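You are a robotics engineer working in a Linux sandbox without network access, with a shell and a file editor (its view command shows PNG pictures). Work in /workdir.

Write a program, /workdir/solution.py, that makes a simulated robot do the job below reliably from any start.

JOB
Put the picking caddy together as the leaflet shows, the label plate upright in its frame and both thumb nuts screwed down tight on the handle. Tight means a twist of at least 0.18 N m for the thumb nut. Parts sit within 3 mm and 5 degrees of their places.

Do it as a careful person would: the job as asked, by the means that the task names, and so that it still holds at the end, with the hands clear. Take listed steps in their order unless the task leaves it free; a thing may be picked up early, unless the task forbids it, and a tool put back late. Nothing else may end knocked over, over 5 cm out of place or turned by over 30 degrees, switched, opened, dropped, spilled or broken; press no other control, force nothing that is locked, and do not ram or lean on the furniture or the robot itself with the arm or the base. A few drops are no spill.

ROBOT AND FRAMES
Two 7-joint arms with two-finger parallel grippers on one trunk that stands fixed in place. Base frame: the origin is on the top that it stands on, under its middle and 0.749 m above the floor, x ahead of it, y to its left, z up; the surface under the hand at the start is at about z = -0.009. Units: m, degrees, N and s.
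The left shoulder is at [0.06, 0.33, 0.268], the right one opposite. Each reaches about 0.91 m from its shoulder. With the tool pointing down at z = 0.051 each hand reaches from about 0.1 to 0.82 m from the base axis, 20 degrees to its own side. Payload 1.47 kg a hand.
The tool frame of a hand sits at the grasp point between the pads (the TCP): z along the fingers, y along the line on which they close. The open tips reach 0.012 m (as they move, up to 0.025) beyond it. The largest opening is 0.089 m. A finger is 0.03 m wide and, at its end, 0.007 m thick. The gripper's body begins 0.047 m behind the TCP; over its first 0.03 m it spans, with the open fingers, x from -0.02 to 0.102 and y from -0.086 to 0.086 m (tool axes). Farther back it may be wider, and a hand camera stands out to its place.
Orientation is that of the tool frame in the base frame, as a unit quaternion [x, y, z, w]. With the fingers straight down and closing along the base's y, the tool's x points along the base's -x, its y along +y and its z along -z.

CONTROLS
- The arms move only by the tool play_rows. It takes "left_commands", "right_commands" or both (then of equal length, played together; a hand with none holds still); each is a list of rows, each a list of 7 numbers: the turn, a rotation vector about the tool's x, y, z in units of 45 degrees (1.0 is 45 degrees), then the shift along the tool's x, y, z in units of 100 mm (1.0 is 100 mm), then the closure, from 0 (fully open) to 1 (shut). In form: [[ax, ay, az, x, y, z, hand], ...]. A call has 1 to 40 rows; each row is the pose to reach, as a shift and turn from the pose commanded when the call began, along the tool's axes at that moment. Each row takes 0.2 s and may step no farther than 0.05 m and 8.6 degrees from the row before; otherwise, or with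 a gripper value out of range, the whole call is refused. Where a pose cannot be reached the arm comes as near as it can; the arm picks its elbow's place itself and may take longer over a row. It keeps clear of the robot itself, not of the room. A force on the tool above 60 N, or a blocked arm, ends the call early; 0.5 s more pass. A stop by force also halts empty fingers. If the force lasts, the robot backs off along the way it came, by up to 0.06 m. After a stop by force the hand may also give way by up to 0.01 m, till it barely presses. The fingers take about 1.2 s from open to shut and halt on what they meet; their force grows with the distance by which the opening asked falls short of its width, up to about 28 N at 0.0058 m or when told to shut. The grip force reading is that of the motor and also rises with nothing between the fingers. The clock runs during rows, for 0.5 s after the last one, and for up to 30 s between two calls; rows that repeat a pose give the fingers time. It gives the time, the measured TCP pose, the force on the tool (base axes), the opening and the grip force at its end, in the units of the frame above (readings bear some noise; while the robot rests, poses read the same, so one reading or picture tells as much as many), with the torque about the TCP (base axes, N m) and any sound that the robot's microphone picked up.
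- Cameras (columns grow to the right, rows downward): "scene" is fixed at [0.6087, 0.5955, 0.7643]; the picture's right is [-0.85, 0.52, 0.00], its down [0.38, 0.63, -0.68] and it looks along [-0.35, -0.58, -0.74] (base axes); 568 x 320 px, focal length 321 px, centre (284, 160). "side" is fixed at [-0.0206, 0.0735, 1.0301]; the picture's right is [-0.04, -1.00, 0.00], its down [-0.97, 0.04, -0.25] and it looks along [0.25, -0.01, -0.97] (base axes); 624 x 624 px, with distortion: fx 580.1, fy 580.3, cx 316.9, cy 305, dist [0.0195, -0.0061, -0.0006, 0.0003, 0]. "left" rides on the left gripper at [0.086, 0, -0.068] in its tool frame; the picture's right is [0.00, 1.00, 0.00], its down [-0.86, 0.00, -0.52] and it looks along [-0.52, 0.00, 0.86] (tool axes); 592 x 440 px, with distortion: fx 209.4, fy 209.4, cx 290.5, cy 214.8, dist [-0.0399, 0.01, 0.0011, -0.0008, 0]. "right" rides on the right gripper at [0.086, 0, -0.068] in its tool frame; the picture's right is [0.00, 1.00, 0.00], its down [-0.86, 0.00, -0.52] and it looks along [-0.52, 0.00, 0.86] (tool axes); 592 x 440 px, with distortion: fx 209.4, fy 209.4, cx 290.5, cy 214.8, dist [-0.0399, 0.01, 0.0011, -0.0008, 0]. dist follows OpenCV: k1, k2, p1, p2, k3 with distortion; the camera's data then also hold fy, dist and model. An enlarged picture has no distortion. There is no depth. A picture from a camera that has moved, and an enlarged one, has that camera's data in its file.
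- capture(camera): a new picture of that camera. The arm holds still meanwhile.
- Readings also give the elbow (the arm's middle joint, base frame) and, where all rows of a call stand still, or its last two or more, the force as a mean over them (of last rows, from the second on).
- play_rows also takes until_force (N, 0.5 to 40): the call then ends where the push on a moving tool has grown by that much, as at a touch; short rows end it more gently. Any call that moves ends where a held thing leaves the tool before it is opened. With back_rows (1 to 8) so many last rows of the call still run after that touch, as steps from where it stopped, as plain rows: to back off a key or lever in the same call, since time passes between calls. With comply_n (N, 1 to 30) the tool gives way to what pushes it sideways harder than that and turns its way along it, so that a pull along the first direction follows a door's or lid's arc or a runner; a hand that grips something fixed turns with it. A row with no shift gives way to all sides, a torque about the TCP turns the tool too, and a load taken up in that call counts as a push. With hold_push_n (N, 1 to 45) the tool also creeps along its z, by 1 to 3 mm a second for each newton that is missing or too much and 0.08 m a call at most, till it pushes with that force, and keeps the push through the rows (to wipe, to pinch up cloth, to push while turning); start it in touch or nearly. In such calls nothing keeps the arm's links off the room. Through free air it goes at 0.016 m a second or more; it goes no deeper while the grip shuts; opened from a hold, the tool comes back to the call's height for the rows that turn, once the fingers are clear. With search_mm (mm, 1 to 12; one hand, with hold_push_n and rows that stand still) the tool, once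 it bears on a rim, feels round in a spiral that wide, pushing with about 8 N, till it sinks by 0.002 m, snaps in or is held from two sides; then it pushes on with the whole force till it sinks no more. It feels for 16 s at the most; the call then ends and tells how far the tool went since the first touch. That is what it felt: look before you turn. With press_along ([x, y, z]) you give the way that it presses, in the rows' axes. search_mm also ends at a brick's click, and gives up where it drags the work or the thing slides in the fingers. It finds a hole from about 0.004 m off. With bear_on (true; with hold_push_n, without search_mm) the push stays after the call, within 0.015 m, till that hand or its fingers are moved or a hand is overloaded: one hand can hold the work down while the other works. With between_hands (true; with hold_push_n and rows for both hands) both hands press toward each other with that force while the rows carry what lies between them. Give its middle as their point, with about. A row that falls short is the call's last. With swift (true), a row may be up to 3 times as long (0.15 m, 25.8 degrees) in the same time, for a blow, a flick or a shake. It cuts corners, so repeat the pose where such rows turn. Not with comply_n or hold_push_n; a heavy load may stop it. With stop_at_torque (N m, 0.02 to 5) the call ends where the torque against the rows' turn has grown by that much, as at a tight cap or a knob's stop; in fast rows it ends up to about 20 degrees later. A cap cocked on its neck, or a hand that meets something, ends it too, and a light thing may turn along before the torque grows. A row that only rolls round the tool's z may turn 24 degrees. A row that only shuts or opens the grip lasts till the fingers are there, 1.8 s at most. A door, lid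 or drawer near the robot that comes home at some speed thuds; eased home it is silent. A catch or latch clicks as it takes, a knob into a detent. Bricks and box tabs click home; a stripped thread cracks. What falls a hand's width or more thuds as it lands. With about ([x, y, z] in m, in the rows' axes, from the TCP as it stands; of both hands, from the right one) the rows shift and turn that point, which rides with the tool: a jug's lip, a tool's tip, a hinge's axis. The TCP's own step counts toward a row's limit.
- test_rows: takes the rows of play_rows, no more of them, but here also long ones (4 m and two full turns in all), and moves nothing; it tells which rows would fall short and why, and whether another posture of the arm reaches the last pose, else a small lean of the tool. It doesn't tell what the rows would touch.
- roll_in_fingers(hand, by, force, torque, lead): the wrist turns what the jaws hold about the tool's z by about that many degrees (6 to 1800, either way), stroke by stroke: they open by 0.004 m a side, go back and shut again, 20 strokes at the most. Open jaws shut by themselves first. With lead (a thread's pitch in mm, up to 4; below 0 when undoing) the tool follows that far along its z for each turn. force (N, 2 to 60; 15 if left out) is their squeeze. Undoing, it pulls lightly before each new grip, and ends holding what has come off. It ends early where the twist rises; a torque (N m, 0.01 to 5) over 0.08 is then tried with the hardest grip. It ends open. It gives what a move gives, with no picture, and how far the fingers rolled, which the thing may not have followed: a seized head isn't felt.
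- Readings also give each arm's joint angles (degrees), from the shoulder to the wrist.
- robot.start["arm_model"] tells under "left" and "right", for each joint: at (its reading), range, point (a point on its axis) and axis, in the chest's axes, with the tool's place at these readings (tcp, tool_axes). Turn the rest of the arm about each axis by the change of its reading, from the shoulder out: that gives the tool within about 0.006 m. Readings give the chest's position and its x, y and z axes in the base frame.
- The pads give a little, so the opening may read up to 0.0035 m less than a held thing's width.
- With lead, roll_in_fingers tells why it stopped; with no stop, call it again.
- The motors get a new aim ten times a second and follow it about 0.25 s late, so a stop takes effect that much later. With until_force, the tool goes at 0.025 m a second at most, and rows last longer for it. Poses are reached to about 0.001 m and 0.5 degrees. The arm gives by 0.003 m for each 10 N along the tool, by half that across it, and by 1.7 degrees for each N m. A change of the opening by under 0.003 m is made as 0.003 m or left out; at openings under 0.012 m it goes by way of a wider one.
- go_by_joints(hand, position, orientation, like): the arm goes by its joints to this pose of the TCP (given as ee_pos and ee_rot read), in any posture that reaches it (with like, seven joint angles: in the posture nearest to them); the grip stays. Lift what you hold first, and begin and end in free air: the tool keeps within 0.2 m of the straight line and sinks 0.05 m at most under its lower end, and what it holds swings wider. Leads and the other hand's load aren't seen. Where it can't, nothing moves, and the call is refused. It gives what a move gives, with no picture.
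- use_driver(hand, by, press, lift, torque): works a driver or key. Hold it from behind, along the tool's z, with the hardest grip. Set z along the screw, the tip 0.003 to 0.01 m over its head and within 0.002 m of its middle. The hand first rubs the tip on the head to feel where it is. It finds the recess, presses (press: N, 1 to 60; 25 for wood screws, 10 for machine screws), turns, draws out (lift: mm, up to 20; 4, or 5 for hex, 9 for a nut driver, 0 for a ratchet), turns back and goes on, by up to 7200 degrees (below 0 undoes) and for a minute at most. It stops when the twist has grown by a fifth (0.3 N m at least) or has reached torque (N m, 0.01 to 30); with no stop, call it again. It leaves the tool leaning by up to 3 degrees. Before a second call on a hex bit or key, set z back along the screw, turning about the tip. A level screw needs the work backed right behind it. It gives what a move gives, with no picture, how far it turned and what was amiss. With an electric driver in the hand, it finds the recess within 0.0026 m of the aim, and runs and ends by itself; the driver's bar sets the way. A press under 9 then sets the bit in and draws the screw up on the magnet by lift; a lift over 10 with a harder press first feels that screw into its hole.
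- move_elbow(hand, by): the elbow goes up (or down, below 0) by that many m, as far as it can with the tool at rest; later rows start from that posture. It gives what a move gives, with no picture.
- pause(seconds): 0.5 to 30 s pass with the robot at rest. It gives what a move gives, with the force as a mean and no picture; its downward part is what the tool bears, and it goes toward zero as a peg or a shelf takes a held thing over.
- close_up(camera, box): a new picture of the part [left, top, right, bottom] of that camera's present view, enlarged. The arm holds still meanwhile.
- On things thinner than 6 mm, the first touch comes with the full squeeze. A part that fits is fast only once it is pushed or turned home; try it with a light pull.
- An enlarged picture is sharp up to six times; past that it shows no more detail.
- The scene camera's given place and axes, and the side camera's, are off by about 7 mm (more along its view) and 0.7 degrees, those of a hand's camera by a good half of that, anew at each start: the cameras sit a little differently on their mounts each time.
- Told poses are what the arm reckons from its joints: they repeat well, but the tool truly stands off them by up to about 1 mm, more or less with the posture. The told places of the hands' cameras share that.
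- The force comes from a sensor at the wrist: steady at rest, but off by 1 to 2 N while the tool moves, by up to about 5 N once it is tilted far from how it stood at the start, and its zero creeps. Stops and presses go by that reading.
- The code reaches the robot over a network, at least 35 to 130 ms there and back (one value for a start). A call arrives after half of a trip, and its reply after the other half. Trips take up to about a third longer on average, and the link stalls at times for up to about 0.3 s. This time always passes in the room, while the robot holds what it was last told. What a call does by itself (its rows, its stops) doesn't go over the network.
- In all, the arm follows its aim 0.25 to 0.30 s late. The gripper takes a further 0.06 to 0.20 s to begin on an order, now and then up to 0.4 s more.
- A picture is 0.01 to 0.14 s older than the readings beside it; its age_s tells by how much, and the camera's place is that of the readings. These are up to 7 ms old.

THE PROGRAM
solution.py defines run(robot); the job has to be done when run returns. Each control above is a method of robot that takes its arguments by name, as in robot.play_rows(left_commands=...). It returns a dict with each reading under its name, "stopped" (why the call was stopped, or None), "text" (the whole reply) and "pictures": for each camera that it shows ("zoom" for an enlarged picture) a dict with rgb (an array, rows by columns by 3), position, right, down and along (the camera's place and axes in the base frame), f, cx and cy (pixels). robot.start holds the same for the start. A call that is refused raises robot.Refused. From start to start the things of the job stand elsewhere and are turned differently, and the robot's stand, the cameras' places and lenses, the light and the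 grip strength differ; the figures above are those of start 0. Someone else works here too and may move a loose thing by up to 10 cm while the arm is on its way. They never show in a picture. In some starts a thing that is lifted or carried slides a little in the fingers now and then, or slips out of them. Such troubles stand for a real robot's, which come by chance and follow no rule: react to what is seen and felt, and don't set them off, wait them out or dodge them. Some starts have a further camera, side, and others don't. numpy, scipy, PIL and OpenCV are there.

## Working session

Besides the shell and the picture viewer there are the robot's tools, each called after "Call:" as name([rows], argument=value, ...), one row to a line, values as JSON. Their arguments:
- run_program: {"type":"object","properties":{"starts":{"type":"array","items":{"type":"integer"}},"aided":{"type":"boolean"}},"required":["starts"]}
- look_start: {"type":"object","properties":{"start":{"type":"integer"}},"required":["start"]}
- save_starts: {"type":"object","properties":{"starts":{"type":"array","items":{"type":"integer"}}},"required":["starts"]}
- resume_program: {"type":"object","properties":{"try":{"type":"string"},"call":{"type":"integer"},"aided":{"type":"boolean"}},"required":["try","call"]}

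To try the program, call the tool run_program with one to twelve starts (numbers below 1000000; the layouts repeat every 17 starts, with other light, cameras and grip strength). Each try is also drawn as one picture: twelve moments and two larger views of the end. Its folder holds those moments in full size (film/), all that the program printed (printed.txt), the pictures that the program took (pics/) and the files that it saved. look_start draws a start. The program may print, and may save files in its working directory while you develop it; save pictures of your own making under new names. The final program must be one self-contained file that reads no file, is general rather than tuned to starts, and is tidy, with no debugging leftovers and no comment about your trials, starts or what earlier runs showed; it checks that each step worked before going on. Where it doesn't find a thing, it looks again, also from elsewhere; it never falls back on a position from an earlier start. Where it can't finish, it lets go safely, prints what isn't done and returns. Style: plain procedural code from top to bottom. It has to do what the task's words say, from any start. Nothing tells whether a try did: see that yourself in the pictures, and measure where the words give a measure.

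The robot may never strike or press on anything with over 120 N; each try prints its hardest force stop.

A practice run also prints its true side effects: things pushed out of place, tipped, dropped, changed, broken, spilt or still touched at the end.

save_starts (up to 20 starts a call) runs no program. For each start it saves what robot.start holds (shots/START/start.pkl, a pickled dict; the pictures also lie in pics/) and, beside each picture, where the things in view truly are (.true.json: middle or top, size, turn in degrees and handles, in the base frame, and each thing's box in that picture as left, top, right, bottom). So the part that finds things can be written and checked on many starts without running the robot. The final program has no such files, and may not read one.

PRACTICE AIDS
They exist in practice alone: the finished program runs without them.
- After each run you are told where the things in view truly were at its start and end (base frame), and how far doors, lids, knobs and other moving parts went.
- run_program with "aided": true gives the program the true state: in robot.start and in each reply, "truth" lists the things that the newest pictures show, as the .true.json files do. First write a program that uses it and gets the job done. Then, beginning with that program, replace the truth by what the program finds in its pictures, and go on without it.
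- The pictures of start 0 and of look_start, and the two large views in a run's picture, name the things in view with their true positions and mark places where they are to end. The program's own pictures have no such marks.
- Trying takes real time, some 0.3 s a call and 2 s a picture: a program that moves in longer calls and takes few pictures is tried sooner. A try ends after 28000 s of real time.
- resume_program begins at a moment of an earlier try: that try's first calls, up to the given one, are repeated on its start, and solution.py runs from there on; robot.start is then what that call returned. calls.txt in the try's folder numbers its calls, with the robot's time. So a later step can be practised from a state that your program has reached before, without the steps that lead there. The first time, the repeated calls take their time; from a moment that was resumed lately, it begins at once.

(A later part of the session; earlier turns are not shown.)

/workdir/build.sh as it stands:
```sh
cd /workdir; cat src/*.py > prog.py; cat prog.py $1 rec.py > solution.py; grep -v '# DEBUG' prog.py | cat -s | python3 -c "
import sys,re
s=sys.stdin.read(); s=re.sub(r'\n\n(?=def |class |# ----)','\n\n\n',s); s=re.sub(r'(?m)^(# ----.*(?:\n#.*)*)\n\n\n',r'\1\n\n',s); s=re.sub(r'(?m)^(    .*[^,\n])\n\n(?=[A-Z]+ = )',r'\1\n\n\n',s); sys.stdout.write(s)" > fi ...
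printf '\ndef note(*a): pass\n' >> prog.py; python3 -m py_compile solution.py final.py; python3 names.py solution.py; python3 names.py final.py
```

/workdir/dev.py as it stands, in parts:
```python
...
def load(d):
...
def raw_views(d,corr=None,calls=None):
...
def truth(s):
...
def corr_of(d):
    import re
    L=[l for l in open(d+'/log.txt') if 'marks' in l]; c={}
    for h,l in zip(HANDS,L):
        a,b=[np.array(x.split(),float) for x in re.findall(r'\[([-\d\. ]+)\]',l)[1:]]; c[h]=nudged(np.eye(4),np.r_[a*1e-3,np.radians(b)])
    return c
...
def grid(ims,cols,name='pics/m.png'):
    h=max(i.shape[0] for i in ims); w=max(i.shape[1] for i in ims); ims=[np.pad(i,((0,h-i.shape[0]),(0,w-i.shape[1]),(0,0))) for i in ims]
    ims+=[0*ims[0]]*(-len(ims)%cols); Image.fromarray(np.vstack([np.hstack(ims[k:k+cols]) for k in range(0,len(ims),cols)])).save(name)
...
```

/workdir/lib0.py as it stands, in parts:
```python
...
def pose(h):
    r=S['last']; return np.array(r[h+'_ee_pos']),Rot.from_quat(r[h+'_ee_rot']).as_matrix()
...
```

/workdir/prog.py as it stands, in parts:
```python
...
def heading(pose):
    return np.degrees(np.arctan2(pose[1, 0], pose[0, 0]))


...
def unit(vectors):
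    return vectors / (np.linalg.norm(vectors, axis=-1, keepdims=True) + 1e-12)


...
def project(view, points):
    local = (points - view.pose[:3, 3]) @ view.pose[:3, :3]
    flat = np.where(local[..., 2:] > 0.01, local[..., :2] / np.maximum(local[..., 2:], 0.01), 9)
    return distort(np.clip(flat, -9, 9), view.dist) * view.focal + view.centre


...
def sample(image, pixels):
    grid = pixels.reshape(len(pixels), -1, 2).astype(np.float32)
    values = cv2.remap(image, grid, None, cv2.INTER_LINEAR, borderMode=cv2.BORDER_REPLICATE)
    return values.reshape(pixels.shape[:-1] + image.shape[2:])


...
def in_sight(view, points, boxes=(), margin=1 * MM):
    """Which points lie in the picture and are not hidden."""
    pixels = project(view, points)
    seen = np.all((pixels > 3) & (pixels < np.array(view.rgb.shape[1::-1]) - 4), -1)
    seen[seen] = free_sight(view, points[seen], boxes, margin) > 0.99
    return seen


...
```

```bash
cd /workdir && cat src/25_vision.py src/27_find.py src/28_fallen.py
```

```text
# ---------------------------------------------------------------- cameras

def distort(points, dist):
    x, y = points[..., 0], points[..., 1]
    r2 = np.minimum(x * x + y * y, 6)
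    gain = 1 + r2 * (dist[0] + r2 * (dist[1] + r2 * dist[4]))
    return np.stack([x * gain + 2 * dist[2] * x * y + dist[3] * (r2 + 2 * x * x),
                     y * gain + 2 * dist[3] * x * y + dist[2] * (r2 + 2 * y * y)], -1)


def project(view, points):
    local = (points - view.pose[:3, 3]) @ view.pose[:3, :3]
    flat = np.where(local[..., 2:] > 0.01, local[..., :2] / np.maximum(local[..., 2:], 0.01), 9)
    return distort(np.clip(flat, -9, 9), view.dist) * view.focal + view.centre


def make_view(picture, hand_pose, opening, correction):
    pose = shift(*picture["position"])
    axes = np.column_stack([picture["right"], picture["down"], picture["along"]])
    pose[:3, :3] = Rotation.from_matrix(axes).as_matrix()
    return SimpleNamespace(
        rgb=picture["rgb"], pose=pose @ correction, tool=hand_pose, opening=opening,
        image=cv2.GaussianBlur(picture["rgb"].astype(np.float32), (0, 0), 0.7),
        focal=np.array([picture["f"], picture.get("fy", picture["f"])]),
        centre=np.array([picture["cx"], picture["cy"]]) - 0.5, dist=picture.get("dist", np.zeros(5)))


def sample(image, pixels):
    grid = pixels.reshape(len(pixels), -1, 2).astype(np.float32)
    values = cv2.remap(image, grid, None, cv2.INTER_LINEAR, borderMode=cv2.BORDER_REPLICATE)
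    return values.reshape(pixels.shape[:-1] + image.shape[2:])


def free_sight(view, points, boxes, margin):
    """What share of the way to each point a camera sees, before its hand or one of the boxes comes between."""
    own = [(centre, half + margin) for centre, half in moved(view.tool, hand_boxes(view.opening)[:-2])]
    rays, share = points - view.pose[:3, 3], np.ones(len(points))
    for centre, half in own + list(boxes):
        eye = placed(inv(centre), view.pose[:3, 3])[:, None]
        step = 1 / (centre[:3, :3].T @ rays.T + 1e-12)
        slack = np.abs(step) * half[:, None]
        enter, leave = (-eye * step - slack).max(0), (-eye * step + slack).min(0)
        share = np.where((enter > leave) | (leave < 0), share, np.minimum(share, enter))
    return share


def in_sight(view, points, boxes=(), margin=1 * MM):
    """Which points lie in the picture and are not hidden."""
    pixels = project(view, points)
    seen = np.all((pixels > 3) & (pixels < np.array(view.rgb.shape[1::-1]) - 4), -1)
    seen[seen] = free_sight(view, points[seen], boxes, margin) > 0.99
    return seen


# ---------------------------------------------------------------- fitting shapes to pictures

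def outline(view, edges, pose, boxes=(), facing=0.01):
    """The edge samples that a view shows: their numbers, points, pixels and normals in the picture."""
    points = placed(pose, edges[:, :3])
    along, face, other_face = (edges[:, k:k + 3] @ pose[:3, :3].T for k in (3, 6, 9))
    sight = unit(view.pose[:3, 3] - points)
    points = points + edges[:, 12:] * unit(np.cross(along, sight))
    in_front = np.maximum((face * sight).sum(1), (other_face * sight).sum(1)) > facing
    index = np.flatnonzero(in_front & (np.abs((along * sight).sum(1)) < 0.985) & in_sight(view, points, boxes))
    pixels = project(view, points[index])
    ahead = unit(project(view, points[index] + 1e-4 * along[index]) - pixels)
    return index, points[index], pixels, ahead[:, ::-1] * [-1, 1]


def nearest_steps(view, pixels, normals, reach):
    """The strongest step in colour within reach of each pixel, along its normal: offset, and strength from 0 to 1."""
    offsets = np.arange(-int(reach.max()) - 3, int(reach.max()) + 4.0)
    grid = (pixels[:, None, None] + offsets[:, None, None] * normals[:, None, None]
            + np.arange(-2.0, 3)[:, None] * (normals[:, ::-1] * [-1, 1])[:, None, None])
    colour = sample(view.image, grid).mean(2)
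    step = np.linalg.norm(colour[:, 2:] - colour[:, :-2], axis=-1)
    before, here, after, offsets = step[:, :-2], step[:, 1:-1], step[:, 2:], offsets[2:-2]
    where = offsets + 0.5 * (after - before) / np.maximum(2 * here - before - after, 1e-6)
    strength = here ** 2 / (here ** 2 + (6 + 0.08 * colour[:, 2:-2].mean(-1)) ** 2)
    strength *= (here >= before) & (here > after) & (np.abs(where) <= reach[:, None])
    best = np.argmax(strength * here ** 0.3 * np.exp(-(offsets / reach[:, None]) ** 2), 1)[:, None]
    strength = np.take_along_axis(strength, best, 1)[:, 0]
    return np.where(strength > 0, np.take_along_axis(where, best, 1)[:, 0], 0), strength


def nudged(pose, change):
    """The pose shifted (m) and turned (radians) in its own axes."""
    return pose @ shift(*change[:3]) @ turn(*np.degrees(change[3:]))


def leeway(x=0.0, y=0.0, z=0.0, about_x=0.0, about_y=0.0, about_z=0.0):
    """How far a pose may be off in its own axes, given in mm and degrees."""
    return np.r_[np.array([x, y, z]) * MM, np.radians([about_x, about_y, about_z])] + 1e-7


def fit(edges, pose, views, freedom, boxes=(), reaches=(3.0, 2.0, 1.2, 0.7, 0.5), pivot=np.eye(4), guess=np.zeros(6)):
    """Draw a shape's edges onto those in the views, within a freedom in the axes of a pivot on the shape.

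    Gives the pose and the share of the outline that is there."""
    start, total, support = pose @ pivot, guess.copy(), 0.0
    pose = nudged(start, total) @ inv(pivot)
    for reach in reaches:
        slopes, misses, weights, scales = [], [], [], []
        for view in views:
            _, points, pixels, normals = outline(view, edges, pose, boxes)
            if len(points) == 0:
                continue
            depth = (points - view.pose[:3, 3]) @ view.pose[:3, 2]
            span = np.maximum(reach * MM * view.focal[0] / depth, 1.2 + reach)
            miss, strength = nearest_steps(view, pixels, normals, span)
            slope = np.stack([((project(view, points + 1e-5 * axis) - pixels) * normals).sum(1) * 1e5
                              for axis in (pose @ pivot)[:3, :3].T], 1)
            slopes.append(np.c_[slope, np.cross(placed(inv(pose @ pivot), points), slope)])
            misses.append(miss)
            weights.append(strength)
            scales.append(span / 2)
        if not slopes:
            return pose, 0.0
        slope, miss, strength, scale = (np.concatenate(part) for part in (slopes, misses, weights, scales))
        change = np.zeros(6)
        for slack in (2.0, 1.0, 0.7):
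            weight = strength / (1 + ((miss - slope @ change) / (slack * scale)) ** 2) / scale
            normal = slope.T @ (slope * weight[:, None]) + np.diag(freedom ** -2.0)
            change = np.linalg.solve(normal, slope.T @ (weight * miss) - total / freedom ** 2)
        total += change
        pose = nudged(start, total) @ inv(pivot)
        support = (strength * np.exp(-((miss - slope @ change) / scale) ** 2)).sum() / (len(miss) + 5)
    return pose, support


# ---------------------------------------------------------------- calibrating a hand camera

def dome_rays(pixels):
    """The directions that the pixels of a stereographic picture of the lower half space stand for."""
    flat = (pixels - 500) / 460
    square = (flat ** 2).sum(-1, keepdims=True)
    return np.concatenate([2 * flat, square - 1], -1) / (1 + square)


def dome_picture(view):
    """A view turned to the base's axes, as local contrast, and the mask of what it shows."""
    rays = dome_rays(np.stack(np.meshgrid(np.arange(1000.0), np.arange(1000.0)), -1)) + view.pose[:3, 3]
    grey = sample(np.log(view.image.mean(2) + 20), project(view, rays))
    grey = cv2.GaussianBlur(grey, (0, 0), 0.7) - cv2.GaussianBlur(grey, (0, 0), 4)
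    grey /= np.sqrt(cv2.GaussianBlur(grey * grey, (0, 0), 8) + 0.03 ** 2)
    mask = cv2.resize(in_sight(view, rays[2::5, 2::5], margin=6 * MM).astype(np.uint8), (1000, 1000))
    return np.clip(128 + 45 * grey, 0, 255).astype(np.uint8), cv2.erode(mask, np.ones((19, 19)))


def common_marks(views):
    """Marks followed through several views: their rays in each camera's axes, and where each is seen."""
    images, masks = zip(*(dome_picture(view) for view in views))
    tracks = []
    for i, view in enumerate(views):
        marks = cv2.goodFeaturesToTrack(images[i], 150, 0.05, 10, mask=masks[i], blockSize=7)[:, 0]
        rays = dome_rays(marks.astype(float))
        guess = view.pose[:3, 3] + rays * view.pose[2, 3] / np.maximum(-rays[:, 2:], 0.4)
        track = np.full((len(marks), len(views), 2), np.nan)
        for j, other in enumerate(views):
            ray = unit(guess - other.pose[:3, 3])
            start = (500 + 460 * ray[:, :2] / (1 - ray[:, 2:])).astype(np.float32)
            found, ok, _ = cv2.calcOpticalFlowPyrLK(images[i], images[j], marks, start, winSize=(13, 13),
                                                    maxLevel=2, flags=cv2.OPTFLOW_USE_INITIAL_FLOW)
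            for k in np.flatnonzero(ok[:, 0] & sample(masks[j], found) & (np.abs(found - 500).max(1) < 490)):
                patches = cv2.getRectSubPix(images[i], (15, 15), marks[k]), cv2.getRectSubPix(images[j], (15, 15), found[k])
                if cv2.matchTemplate(*patches, cv2.TM_CCOEFF_NORMED)[0, 0] > 0.85:
                    track[k, j] = found[k]
        tracks.append(track)
    tracks = np.concatenate(tracks)
    tracks = tracks[np.isfinite(tracks[..., 0]).sum(1) >= 3]
    axes = np.array([view.pose[:3, :3] for view in views])
    return np.einsum("mvi,vij->mvj", dome_rays(np.nan_to_num(tracks)), axes), np.isfinite(tracks[..., 0])


def calibrate(views):
    """The correction to a hand camera's place that makes its views agree."""
    rays, seen = common_marks(views)
    poses = np.array([view.pose for view in views])
    prior = np.r_[leeway(5, 5, 8, 0.6, 0.6, 0.6), np.tile(leeway(0.2, 0.2, 0.2, 0.02, 0.02, 0.02), len(views))]

    def intersect(errors):
        errors = errors[:6] + errors[6:].reshape(-1, 6)
        eyes = poses[:, :3, 3] + np.einsum("vij,vj->vi", poses[:, :3, :3], errors[:, :3])
        axes = poses[:, :3, :3] @ Rotation.from_rotvec(errors[:, 3:]).as_matrix()
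        sight = np.einsum("vij,mvj->mvi", axes, rays) * seen[..., None]
        spread = np.eye(3) * (seen.sum(1) + 1e-9)[:, None, None] - sight.transpose(0, 2, 1) @ sight
        pull = seen @ eyes - (sight * (sight * eyes).sum(-1, keepdims=True)).sum(1)
        marks = np.linalg.solve(spread, pull[..., None]).transpose(0, 2, 1)
        return marks[:, 0], (unit(marks - eyes) - sight) * seen[..., None] * views[0].focal[0]

    errors = np.zeros(len(prior))
    for limit in (8, 3, 1.2, 0.7):
        good = np.linalg.norm(intersect(errors)[1], axis=-1).max(1) < limit
        rays, seen = rays[good], seen[good]
        errors = least_squares(lambda e: np.r_[2 * intersect(e)[1][seen].ravel(), e / prior], errors,
                               x_scale=prior, loss="soft_l1", max_nfev=6).x
    print("marks", len(seen), (errors[:3] * 1e3).round(1), np.degrees(errors[3:6]).round(2))  # DEBUG
    return nudged(np.eye(4), errors[:6])


# ---------------------------------------------------------------- finding things

def likeness(colour, rgb):
    """How well pixels go with the name of a colour, from 0 to 1."""
    r, g, b = np.moveaxis(rgb + 4, -1, 0)
    most = np.maximum(np.maximum(r, g), b)
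    grey = np.minimum(np.minimum(r, g), b) / most
    first, second = {"green": (g / r - 1.2, g / b - 1.0), "dark": (grey - 0.5 - most / 800, 1 - most / 165),
                     "light": (grey - 0.62, most / 80 - 1), "yellow": (0.25 - np.abs(g / r - 0.93), 0.7 - grey),
                     "orange": (0.8 - g / r, 0.6 - grey)}[colour]
    return np.clip(0.5 + 5 * np.minimum(first, second), 0, 1)


def traits(image, colour):
    """For each pixel the direction of its edge (as a doubled angle) and its likeness to a colour."""
    dx, dy = np.gradient(image, axis=(0, 1))
    xx, xy, yy = (np.einsum("ijk,ijk->ij", a, b) for a, b in ((dx, dx), (dx, dy), (dy, dy)))
    size = xx + yy + (3 + 0.05 * image[..., 1]) ** 2
    return np.dstack([(xx - yy) / size, 2 * xy / size, likeness(colour, image)])


def plan_view(views, grid, colour):
    """The traits that the views agree on in a level plane."""
    total, weights = 0, 0.3
    for view in views:
        steep = -unit(grid[::4, ::4] - view.pose[:3, 3])[..., 2]
        weight = in_sight(view, grid[::4, ::4], STAND, 4 * MM) * np.clip(2.5 * steep - 1.2, 0, 1)
        if weight.any():
            weight = cv2.resize(weight, grid.shape[1::-1])[..., None]
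            total = total + weight * traits(sample(view.image, project(view, grid)), colour)
            weights = weights + weight
    return cv2.GaussianBlur((0 * grid + total / weights).astype(np.float32), (0, 0), 0.8)


def colour_share(shape, pose, views, boxes):
    """How well the views show a shape's colour at its spots and, where they face them, not at its blanks."""
    def colours(view, points):
        return sample(view.image, project(view, points))[in_sight(view, points, boxes)]

    spots = np.concatenate([colours(view, placed(pose, shape.spots)) for view in views])
    blanks = np.zeros((0, 3))
    for view in views if len(shape.blanks) else ():
        points = outline(view, shape.blanks, pose, boxes, facing=0.8)[1]
        blanks = np.vstack([blanks, colours(view, points)]) if len(points) else blanks
    good, bad = (likeness(shape.colour, found).sum() / (len(found) + 1) for found in (spots, blanks))
    return good * min(1.5 * (1 - bad), 1)


def find(shape, views, low, high, table, boxes, count):
    """The best poses of a shape between two corners of the table."""
    cell, level = 2 * MM, table + shape.foot + shape.level
    edges = shape.edges[(np.abs(shape.edges[:, 2] - shape.level) < 2 * MM) & (np.abs(shape.edges[:, 5]) < 0.1)]
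    rim = int(np.hypot(*shape.edges[:, :2].T).max() / cell) + 2
    axes = [np.arange(a - rim * cell, b + rim * cell, cell) for a, b in zip(low, high)]
    grid = np.stack(np.meshgrid(*axes, [level], indexing="ij"), -1)[:, :, 0]
    plan = plan_view(views, grid, shape.colour)
    scores = np.full(np.array(plan.shape[:2]) - 2 * rim, -9.0)
    yaws = np.zeros_like(scores)
    for yaw in np.arange(0, shape.period, 130 / rim):
        pattern = np.zeros((2 * rim + 1, 2 * rim + 1, 3), np.float32)
        (i, j), (k, m) = (np.round(placed(turn(z=yaw), points)[:, :2] / cell + rim).astype(int).T
                          for points in (edges[:, :3], shape.spots))
        x, y, _ = placed(turn(z=yaw), edges[:, 3:6]).T
        np.add.at(pattern, (i, j), np.c_[y * y - x * x, -2 * x * y, 0 * x] / len(i))
        np.add.at(pattern, (k, m, 2), 0.3 / len(k))
        score = cv2.matchTemplate(plan, pattern, cv2.TM_CCORR)
        yaws[score > scores] = yaw
        scores = np.maximum(scores, score)
    found = []
    for _ in range(count + 3):
        i, j = np.unravel_index(np.argmax(scores), scores.shape)
        first = scores[i, j]  # DEBUG
        cv2.circle(scores, (int(j), int(i)), 10, -9, -1)
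        pose = shift(*grid[i + rim, j + rim, :2], table + shape.foot) @ turn(z=yaws[i, j])
        pose, support = fit(shape.edges, pose, views, leeway(8, 8, 4, 0, 0, 5), boxes, (8, 5, 3, 1.5, 0.8))
        share = colour_share(shape, pose, views, boxes)
        CANDIDATES.append((pose, first, support, share))  # DEBUG
        if support > 0.3 and share > 0.5:
            found.append((support * share, pose))
    best = []
    for _, pose in sorted(found, key=lambda entry: -entry[0]):
        if all(apart(pose, other)[0] > 20 * MM for other in best):
            best.append(pose)
    return best[:count]
CANDIDATES = []  # DEBUG


def clues(view, shape, boxes):
    """An enlarged picture's traits, with wide patches of the colour toned down, and the depth to which nothing known hides things."""
    pixels = np.stack(np.meshgrid(*(np.arange(1.5, size, 4) for size in view.rgb.shape[1::-1])), -1)
    points = placed(view.pose, np.insert((pixels - view.centre) / view.focal, 2, 1, -1))
    depth = free_sight(view, points.reshape(-1, 3), boxes, 2 * MM).reshape(points.shape[:2]).astype(np.float32)
    layers = traits(view.image, shape.colour)
    width = int(5 * shape.edges[:, 0].max() * view.focal[0] / view.pose[2, 3])
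    layers[..., 2] *= 1.2 - 0.8 * cv2.blur(layers[..., 2], (width, width))
    return layers, cv2.resize(depth, view.rgb.shape[1::-1], interpolation=cv2.INTER_NEAREST)


def rate(shape, poses, views, layers):
    """Score many poses of a shape by the edges and the colour that the views have there."""
    edges = shape.edges[::len(shape.edges) // 45]
    samples = np.vstack([edges, np.c_[shape.spots, np.tile(np.r_[X, Z, -Z, 0], (len(shape.spots), 1))]]).T.astype(np.float32)
    total = count = 0
    for view, layer in zip(views, layers):
        local = (inv(view.pose) @ poses)[:, :3].astype(np.float32).swapaxes(0, 1)
        x, y, z = local[..., :3] @ samples[:3] + local[..., 3:]
        dx, dy, dz = local[..., :3] @ samples[3:6]
        dx, dy = dx - x * dz / z, dy - y * dz / z
        length = np.sqrt(dx * dx + dy * dy + 0.01)
        dx, dy = dx / length, dy / length
        eye = -(local[..., :3] * local[..., 3:]).sum(0)
        facing = np.maximum(*(eye @ face - (samples[:3] * face).sum(0) for face in (samples[6:9], samples[9:12]))) > 0
        u, v = (offset * float(view.focal[0]) / z + float(centre)
                for offset, centre in zip((x - samples[12] * dy, y + samples[12] * dx), view.centre))
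        cosine, sine, colour, depth = cv2.split(cv2.remap(layer, u, v, cv2.INTER_NEAREST))
        value = cosine * (dx * dx - dy * dy) - 2 * sine * dx * dy
        value[:, len(edges):] = colour[:, len(edges):]
        seen = facing & (z < depth + 4 * MM)
        total, count = total + value * seen, count + seen.astype(np.float32)
    edge, colour = (total[:, part].sum(1) / (count[:, part] + 0.15 * len(views)).sum(1)
                    for part in (slice(len(edges)), slice(len(edges), None)))
    return (edge + 0.1) * (colour + 0.2)


def middle(shape):
    return shift(*(shape.edges[:, :3].min(0) + shape.edges[:, :3].max(0)) / 2)


def scatter(places, turns):
    poses = np.tile(np.eye(4), (len(places), 1, 1))
    poses[:, :3, 3], poses[:, :3, :3] = places, turns.as_matrix()
    return poses


def plausibility(shape, pose, boxes, taken):
    """From 1 for a pose that rests on something known to 0 for one that floats, is sunk in, or is taken by a like thing."""
    centre = middle(shape)
    if any(apart(pose @ centre, other @ centre)[0] < 10 * MM for other in taken):
        return 0
    return np.clip(1.25 - abs(clearance(moved(pose, shape.boxes), boxes)) / (16 * MM), 0, 1)


def find_fallen(shape, views, point, spread, boxes, taken):
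    """Likely poses of a shape that lies any way round near a point on the table: many guesses, improved by chance."""
    chance, centre, count = np.random.default_rng(0), middle(shape), 90000
    hull = placed(inv(centre), shape.edges[::5, :3]).T
    strides = 8 * MM / np.r_[1, 1, 1, np.sqrt((hull ** 2).sum(0) - hull ** 2).max(1)]

    def lowest(poses):
        return (poses[:, 2, :3] @ hull).min(1) + poses[:, 2, 3] - point[2]

    angles = chance.uniform(0, 360, (count, 3))
    angles[:count // 2, 1:] = chance.choice([(90, 0), (90, 0), (0, 0), (180, 0)], count // 2)
    poses = scatter(point + chance.uniform(-spread, spread, (count, 3)), Rotation.from_euler("ZXY", angles, degrees=True))
    poses[:, 2, 3] += 0.08 * chance.random(count) ** 4 - lowest(poses)
    found = [clues(view, shape, boxes) for view in views]
    for blur, kept, rounds in ((4, 20000, 12), (3, 5000, 40), (1.5, 1200, 80)):
        layers = [np.dstack([cv2.GaussianBlur(layer, (0, 0), blur) * np.float32([blur, blur, 2]) / 2, depth]) for layer, depth in found]
        scores = np.concatenate([rate(shape, part @ inv(centre), views, layers) for part in np.array_split(poses, 10)])
        for pose in taken:
            scores[np.linalg.norm((poses - pose @ centre)[:, :3, 3], axis=1) < 10 * MM] = 0
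        best = np.argsort(-scores)[:kept]
        poses, scores = poses[best], scores[best]
        for _ in range(rounds):
            steps = chance.normal(0, strides, (kept, 6)) * (chance.random((kept, 6)) < 0.5) * chance.uniform(0.1, blur / 3, (kept, 1))
            others = poses @ scatter(steps[:, :3], Rotation.from_rotvec(steps[:, 3:]))
            others[:, 2, 3] -= np.minimum(lowest(others), 0)
            ratings = rate(shape, others @ inv(centre), views, layers)
            poses[ratings > scores] = others[ratings > scores]
            scores = np.maximum(scores, ratings)
    likely = []
    while scores.any() and len(likely) < 20:
        pose = poses[np.argmax(scores)]
        cosines = np.abs((poses * pose)[:, :3, :3].sum(1))
        alike = (cosines[:, 2] if shape.period < 90 else cosines.min(1)) > 0.95
        scores[alike & (np.linalg.norm((poses - pose)[:, :3, 3], axis=1) < 8 * MM)] = 0
        if sum(apart(pose, other)[0] < 0.06 for other in likely) < 5 and plausibility(shape, pose @ inv(centre), boxes, taken) > 0.4:
            likely.append(pose)
    return [pose @ inv(centre) for pose in likely]


def ranked(shape, poses, views, boxes, taken):
    """Fit some poses freely. Gives their merits and the fitted poses, best first."""
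    results = []
    for start in poses:
        pose, support = fit(shape.edges, start, views, leeway(5, 5, 5, 8, 8, 8), boxes, (4, 3, 2, 1.2, 1), middle(shape))
        shown = np.mean([len(outline(view, shape.edges, pose, boxes)[0]) for view in views]) / len(shape.edges)
        merit = support * colour_share(shape, pose, views, boxes) * min(shown / 0.4, 1)
        results.append((merit * plausibility(shape, pose, boxes, taken), pose))
    return sorted(results, key=lambda result: -result[0])


def chamfer_support(shape, pose, views, boxes):
    """How well the views show the cut corners that mark a plate's lower edge."""
    slanted = shape.edges[np.abs(np.abs(shape.edges[:, 5]) - 0.707) < 0.01]
    poses = [fit(shape.edges, pose, [view], leeway(1, 1, 1), boxes, (1, 0.7, 0.4))[0] for view in views]
    return np.mean([fit(slanted, own, [view], leeway(), boxes, (0.4,))[1] for own, view in zip(poses, views)])
```

```bash
cd /workdir && ls; ls shots | head -50; ls runs | tail -15; ls runs/027_start14 | head; grep -n "stop\|Setback" runs/027_start14/log.txt | head -30
```

```text
__pycache__
a.txt
b.txt
build.sh
cal.py
dev.py
e1.py
e2.py
e3.py
e4.py
e5.py
e6.py
e7.py
e8.py
e9.py
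ed.py
f0.pkl
f1.pkl
final.py
fingers_old.py
fix11.pkl
lib0.py
mock.py
mont.py
names.py
o0.txt
o1.txt
orth.py
pc.py
pics
pos.pkl
prog.py
rec.py
runs
shots
solution.py
src
src_v1
src_v2
src_v3
src_v4
src_v5
start0
summ.py
t1.py
t10.py
t11.py
t12.py
t13.py
t14.py
t15.py
t16.py
t17.py
t18.py
t19.py
t2.py
t20.py
t21.py
t22.py
t23.py
t24.py
t25.py
t26.py
t27.py
t28.py
t29.py
t3.py
t30.py
t31.py
t32.py
t33.py
t34.py
t35.py
t4.py
t5.py
t6.py
t7.py
t8.py
t9.py
tab.py
tb.py
v.png
v2.png
x1.py
x2.py
x3.py
0
1
10
11
12
13
14
15
16
2
3
4
5
6
7
8
9
026_start63
026_start64
026_start65
026_start66
026_start67
026_start68
027_start0
027_start1
027_start10
027_start14
027_start16
027_start2
027_start5
027_start6
027_start8
calls.txt
film
film.png
log.txt
notes.pkl
pics
printed.txt
rec.pkl
solution.py
29:[122] Setback with the divider: it slipped out of the fingers
51:[226] Setback with the divider: it slipped out of the fingers
73:[330] Setback with the divider: it slipped out of the fingers
105:[426] Setback with the divider: it does not go in
133:[514] Setback with the label: it slipped out of the fingers
154:[599] Setback with the handle: it slipped out of the fingers
172:[684] Setback with the nut: it slipped out of the fingers
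183:[837]    play stopped in row 7 (left hand): the force on the tool passed its limit at 77 N (the readings are from after the stop); the commanded pose is now the measured one 11.6 0.2 [-1.7, -0.4, 0.3] 0.0881 []
184:[837] Setback with the nut: stopped in row 7 (left hand): the force on the tool passed its limit at 77 N (the readings are from after the stop); the commanded pose is now the measured one
197:[1013]    play stopped in row 7 (left hand): the force on the tool passed its limit at 81 N (the readings are from after the stop); the commanded pose is now the measured one 11.5 0.2 [-2.3, 0.1, 0.5] 0.0883 []
198:[1013] Setback with the nut: stopped in row 7 (left hand): the force on the tool passed its limit at 81 N (the readings are from after the stop); the commanded pose is now the measured one
212:[1177] Setback with the nut: the arm fell short
227:[1339] Setback with the nut: the arm fell short
244:[1533] Setback with the nut: the arm fell short
257:[1709]    play stopped in row 7 (left hand): the force on the tool passed its limit at 89 N (the readings are from after the stop); the commanded pose is now the measured one 11.2 0.2 [-0.2, 1.2, 1.5] 0.0883 []
258:[1709] Setback with the nut: stopped in row 7 (left hand): the force on the tool passed its limit at 89 N (the readings are from after the stop); the commanded pose is now the measured one
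272:[1872] Setback with the nut: the arm fell short
287:[2050] Setback with the nut: the arm fell short
303:[2229] Setback with the nut: the arm fell short
315:[2406]    play stopped in row 7 (left hand): the force on the tool passed its limit at 78 N (the readings are from after the stop); the commanded pose is now the measured one 12.0 0.4 [0.8, 0.5, 3.6] 0.0883 []
316:[2406] Setback with the nut: stopped in row 7 (left hand): the force on the tool passed its limit at 78 N (the readings are from after the stop); the commanded pose is now the measured one
331:[2585] Setback with the nut: the arm fell short
346:[2748] Setback with the nut: the arm fell short
360:[2910] Setback with the nut: the arm fell short
376:[3103] Setback with the nut: the arm fell short
391:[3282] Setback with the nut: the arm fell short
407:[3460] Setback with the nut: the arm fell short
422:[3616] Setback with the nut: the arm fell short
438:[3796] Setback with the nut: the arm fell short
454:[3976] Setback with the nut: the arm fell short
```

```bash
cd /workdir && cat dev.py | head -120; cat x2.py; cat rec.py; cat t30.py; cat t31.py
```

```text
import sys,pickle,glob,os,time,importlib
import numpy as np, cv2
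from PIL import Image
os.system('sh /workdir/build.sh')
import prog; from prog import *
from orth import sheet
np.set_printoptions(suppress=True,linewidth=200,precision=4)
def load(d):
    start,log=pickle.load(open(d+'/rec.pkl','rb'))
    files=sorted((f for f in glob.glob(d+'/pics/*.png') if not os.path.basename(f).startswith('000_')),key=lambda f:int(os.path.basename(f).split('_')[0])); k=0
    for name,a,r in log:
        if isinstance(r,dict):
            for c,p in r['pictures'].items(): p['file']=files[k]; k+=1
    for c,p in start['pictures'].items():
        p['file']=d+'/pics/000_%s.png'%c
        if os.path.exists(p['file']): p['rgb']=np.array(Image.open(p['file']).convert('RGB'))
    return start,log
def pic(p):
    p=dict(p); p['rgb']=np.array(Image.open(p['file']).convert('RGB')); return p
def raw_views(d,corr=None,calls=None):
    start,log=load(d); job=SimpleNamespace(reading=start); out=[]
    for n,(name,a,r) in enumerate(log):
        if not isinstance(r,dict): continue
        if 'left_ee_pos' in r: job.reading=r
        for c,p in r['pictures'].items():
            h=a['camera']
            if calls is not None and n+1 not in calls: continue
            v=make_view(pic(p),tool(job,h),job.reading[h+'_width'],np.eye(4) if corr is None else corr[h]); v.hand=h; v.call=n+1; v.truth=r.get('truth'); out.append(v)
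    return out
def draw(v,items,scale=1,boxes=(),gain=1.3):
    im=cv2.resize((255*(v.rgb/255)**(1/gain)).astype(np.uint8),None,fx=scale,fy=scale,interpolation=cv2.INTER_CUBIC)
    for k,(e,T) in enumerate(items):
        if isinstance(e,str): e=SHAPES[e].edges
        for p in outline(v,e,T,boxes)[2]: cv2.circle(im,tuple(np.round(((p+.5)*scale-.5)*16).astype(int).tolist()),20,[(255,0,255),(0,255,255),(255,0,0)][k%3],-1,cv2.LINE_AA,4)
    cv2.putText(im,str(getattr(v,'call','')),(4,14),0,0.5,(255,255,255),1)
    return im
NAMES={'caddy tub':'tub','long partition':'partition','short divider':'divider','label plate':'label','carry handle':'handle','thumb nut':'nut','leaflet':'leaflet'}
def truth(s):
    import json; out={}
    for f in glob.glob('/workdir/shots/%d/pics/*.true.json'%(s%17)):
        for t in json.load(open(f))['things']:
            n=NAMES[t['name']]; T=shift(*t['centre'][:2],t['foot_top_z'][0])@turn(z=t['yaw'])
            if n=='tub': T=T@turn(z=90)@shift(0.0035)
            out[n,tuple(t['centre'])]=T
    res={}
    for (n,_),T in out.items(): res.setdefault(n,[]).append(T)
    if 'tub' not in res: res['tub']=[res['partition'][0]@turn(z=90)@shift(-0.1,0.275,-0.005)]
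    return res
def corr_of(d):
    import re
    L=[l for l in open(d+'/log.txt') if 'marks' in l]; c={}
    for h,l in zip(HANDS,L):
        a,b=[np.array(x.split(),float) for x in re.findall(r'\[([-\d\. ]+)\]',l)[1:]]; c[h]=nudged(np.eye(4),np.r_[a*1e-3,np.radians(b)])
    return c
def refits(d,kinds):
    N=[n for n in pickle.load(open(d+'/notes.pkl','rb')) if n[1]=='refit']; 
    V={v.call:v for v in raw_views(d,corr_of(d),{c for n in N if n[2] in kinds for c in range(n[0]-n[4]+1,n[0]+1)})}
    out=[]
    for k,n in enumerate(N):
        if n[2] in kinds: out.append(SimpleNamespace(call=n[0],kind=n[2],hand=n[3],views=[V[c] for c in range(n[0]-n[4]+1,n[0]+1) if c in V],before=n[5],pose=n[6],tub=n[7],boxes=n[8],prev=N[k-1][2],d=d))
    return out
def fits(d,kinds,lo=0,hi=1e9):
    N=[n for n in pickle.load(open(d+'/notes.pkl','rb')) if n[1]=='refit' and n[2] in kinds and lo<=n[0]<=hi]
    V={v.call:v for v in raw_views(d,corr_of(d),{c for n in N for c in range(n[0]-n[4]+1,n[0]+1)})}
    return [SimpleNamespace(call=n[0],kind=n[2],held=n[3],views=[V[c] for c in range(n[0]-n[4]+1,n[0]+1) if c in V],before=n[5],pose=n[6],tub=n[7],boxes=n[8],play=n[9],pivot=n[10],d=d) for n in N]
def grid(ims,cols,name='pics/m.png'):
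    h=max(i.shape[0] for i in ims); w=max(i.shape[1] for i in ims); ims=[np.pad(i,((0,h-i.shape[0]),(0,w-i.shape[1]),(0,0))) for i in ims]
    ims+=[0*ims[0]]*(-len(ims)%cols); Image.fromarray(np.vstack([np.hstack(ims[k:k+cols]) for k in range(0,len(ims),cols)])).save(name)
def fits(d,kinds,lo=0,hi=1e9):
    N=[n for n in pickle.load(open(d+'/notes.pkl','rb')) if n[1]=='refit' and n[2] in kinds and lo<=n[0]<=hi]
    C=lambda n: range(n[0]-n[4]+1,n[0]+1) if isinstance(n[4],int) else n[4]
    V={v.call:v for v in raw_views(d,corr_of(d),{c for n in N for c in C(n)})}
    return [SimpleNamespace(call=n[0],kind=n[2],held=n[3],views=[V[c] for c in C(n) if c in V],before=n[5],pose=n[6],tub=n[7],boxes=n[8],play=n[9],pivot=n[10],d=d) for n in N]
def job_from_truth(s,seated=('partition','divider','label','handle')):
    T=truth(s); start=pickle.load(open('/workdir/shots/%d/start.pkl'%(s%17),'rb'))
    if T['tub'][0][0,0]<0: T['tub'][0]=T['tub'][0]@turn(z=180)
    job=SimpleNamespace(reading=start,parked=set(),fixtures=list(STAND),table=T['handle'][0][2,3],held=None,things=[SimpleNamespace(kind=k,shape=SHAPES[k],pose=p,lost=False,hand=None,seated=False,measured=True,tried=[],missed=[]) for k in T for p in T[k]])
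    job.tub=[t for t in job.things if t.kind=='tub'][0]; job.fixtures+=moved(shift(z=job.table),[box(-999,999,-999,999,-99,-2)])
    for t in job.things:
        if t.shape.foot:
            length, width = (30, 25) if t.kind == "divider" else (25, 19)
            job.fixtures += moved(t.pose, [box(-length, length, s * 3, s * width, -5, 15) for s in (-1, 1)])
    for k,seat in SEATS:
        if k in seated:
            t=[t for t in job.things if t.kind==k and not t.seated]
            if t: t[0].pose=job.tub.pose@seat; t[0].seated=True
    return job


# dev only: let go of each thing once on its way, to practise finding and picking up
plain, plain_install = play, install
STATE = SimpleNamespace(thing=None, rng=None)
def play(job, hand, poses, **options):
    t, rng = job.held, STATE.rng
    if t is STATE.thing and t is not None and t.hand == hand and len(poses) > 6:
        k = int(rng.integers(2, 5)) if rng.random() < EARLY else int(rng.integers(5, len(poses)))
        STATE.thing = None; rows = (poses + poses[-1:] * 3)[:min(k + 2, 38)]; cmd = as_rows(job, hand, rows)
        for r in cmd[hand + "_commands"][-3:]: r[6] = 1 - (t.grasp.width + 0.012) / WIDEST
        job.reading = job.robot.play_rows(**cmd); job.aim[hand] = tool(job, hand); print("   DROP", k, len(poses))
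        plain(job, hand, [job.aim[hand]] * 4); poses = poses[k + 1:]
    return plain(job, hand, poses, **options)
def install(job, thing, seat):
    STATE.rng = STATE.rng or np.random.default_rng(int(abs(job.robot.start["left_ee_pos"][0]) * 1e5) + SEED)
    STATE.thing = thing if STATE.rng.random() < CHANCE[thing.kind] else None
    if plain_install(job, thing, seat): return True
    print("FAILED", thing.kind); thing.seated = True
    return not (thing.hand or thing.kind in ("partition", "handle"))
SEED = 2; EARLY = 0.5; CHANCE = dict(partition=0.7, divider=0.7, label=0.7, handle=0.6, nut=0.7)


NOTES = []
def note(*a): pass
_run = run
def run(robot):
    import pickle, sys, traceback
    log = []
    def strip(r):
        r = dict(r); r['pictures'] = {k: {a: b for a, b in v.items() if a != 'rgb'} for k, v in r['pictures'].items()}; return r
    class Rec:
        start = robot.start; Refused = robot.Refused
        def __getattr__(self, name):
            def call(**k):
                try: r = getattr(robot, name)(**k)
                except robot.Refused as e:
                    log.append((name, k, str(e))); raise
                log.append((name, k, strip(r))); return r
            return call
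    class Out:
        f = open('log.txt', 'w'); new = True
        def write(self, s):
            if self.new: self.f.write('[%d] ' % len(log))
            self.f.write(s); self.new = s.endswith('\n')
        def flush(self): self.f.flush()
    global note
    def note(*a): NOTES.append((len(log),) + a); return len(log)
    old, sys.stdout = sys.stdout, Out()
    try: _run(Rec())
    except Exception: print(traceback.format_exc()[-900:].rstrip() + ' CRASH')
    finally:
        sys.stdout.flush(); sys.stdout = old
        pickle.dump(NOTES, open('notes.pkl', 'wb'))
        pickle.dump((strip(robot.start), log), open('rec.pkl', 'wb'))
        print(''.join(open('log.txt').readlines()[-1:])[:100])
from dev import *
import prog as P
for s,pose in ((9,None),(8,shift(.389,-.08,0)@turn(z=-62)@shift(z=.016)@DOWN)):
    job=job_from_truth(s); t=min([t for t in job.things if t.kind=='nut'],key=lambda t:t.pose[0,3])
    o=[u for u in job.things if u.kind=='nut' and u is not t][0]; o.pose=job.tub.pose@SEATS[-2][1]
    if pose is not None: t.pose=shift(z=job.table)@pose
    t0=time.time(); O=carry_options(job,t,SEATS[-1][1]); print(len(pick_options(job,t)),len(O),[(round(o.cost),o.purpose,round(o.goal[2,2])) for o in O[:3]],time.time()-t0)
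    n=[]; P.take_turn=lambda *a:0; P.in_reach=lambda j,h,p,**k:n.append((h,p[0])); t0=time.time()
    plan_push(job,t); print(len(n),time.time()-t0)
    for h,p in n[:6]: print(h,to_polar(h,p).round(2))
from dev import *
d,lo,hi=sys.argv[1],int(sys.argv[2]),int(sys.argv[3])
start,log=load('runs/'+d); last=None
for n,(name,a,r) in enumerate(log,1):
    if lo<=n<=hi:
        h='left' if 'left_commands' in a or a.get('hand')=='left' else 'right'
        if isinstance(r,str): print(n,name,'REFUSED',r[:100])
        elif name=='test_rows':
            t=(h,len(a[h+'_commands']),r['text'][:170].replace('\n',' ').replace('hand would fall short','').replace('the arm would meet','meet'))
            if t!=last: print(n,'  test',*t)
            last=t
        elif 'left_ee_pos' in r and name not in('close_up','capture'): p=tool(SimpleNamespace(reading=r),h); print(n,name,h,p[:3,3].round(3),to_polar(h,p).round(2),r[h+'_joint angles'],np.round(r[h+'_elbow'],2),r['stopped'] and r['stopped'][:60])
```

```bash
cd /workdir && cat > t36.py <<'E'
from dev import *
ims=[]
for d in sorted(glob.glob('runs/02[56]_start*'),key=lambda d:int(d.split('start')[1]))[:17]:
    s=int(d.split('start')[1]); T=truth(s)
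    start,log=load(d)
    calls=[n+1 for n,(name,a,r) in enumerate(log) if name=='capture']
    V=raw_views(d,corr_of(d),set(calls))
    g=np.stack(np.meshgrid(np.arange(0.95,0.55,-0.0025),np.arange(1,-1,-0.0025),[-0.005],indexing='ij'),-1)[:,:,0]
    best=np.zeros(g.shape[:2]); im=np.zeros(g.shape)
    for v in V:
        w=in_sight(v,g,margin=.006)*(-unit(g-v.pose[:3,3])[...,2]); c=sample(v.image,project(v,g)); im[w>best]=c[w>best]; best=np.maximum(best,w)
    im=im.astype(np.uint8).copy()
    for x in (0.7,0.75,0.8): 
        r=int((0.95-x)/0.0025); im[r,::8]=(255,0,0)
    L=T.get('leaflet',[np.eye(4)])[0]
    cv2.putText(im,'%d'%s,(4,14),0,0.5,(255,255,0),1)
    print(s,s%17,L[:2,3].round(3),round(heading(L)),T['tub'][0][:2,3].round(3),round(heading(T['tub'][0])))
    ims.append(im)
grid(ims,2)
E
OMP_NUM_THREADS=1 python3 t36.py
```

```text
45 11 [0.626 0.022] -89 [ 0.29  -0.011] -4
46 12 [ 0.621 -0.283] -75 [ 0.289 -0.276] 6
47 13 [0.548 0.201] -70 [0.295 0.038] 6
48 14 [0.582 0.013] -91 [0.29 0.01] 7
49 15 [0.553 0.154] -81 [0.253 0.181] 5
50 16 [0.615 0.003] -96 [0.298 0.026] 5
51 0 [0.565 0.199] -72 [0.268 0.095] 2
52 1 [0.5  0.15] -89 [0.268 0.091] 1
53 2 [0.614 0.359] -98 [0.334 0.285] -6
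54 3 [0.599 0.186] -106 [0.286 0.157] -3
55 4 [ 0.593 -0.036] -89 [0.262 0.059] -6
56 5 [0.609 0.068] -71 [0.29  0.084] 3
57 6 [ 0.57  -0.165] -77 [ 0.252 -0.228] 0
58 7 [0.572 0.146] -98 [0.271 0.175] -4
59 8 [0.507 0.118] -89 [0.283 0.061] 2
60 9 [ 0.63  -0.074] -107 [ 0.287 -0.08 ] -7
61 10 [0.562 0.021] -90 [ 0.283 -0.014] 5
```

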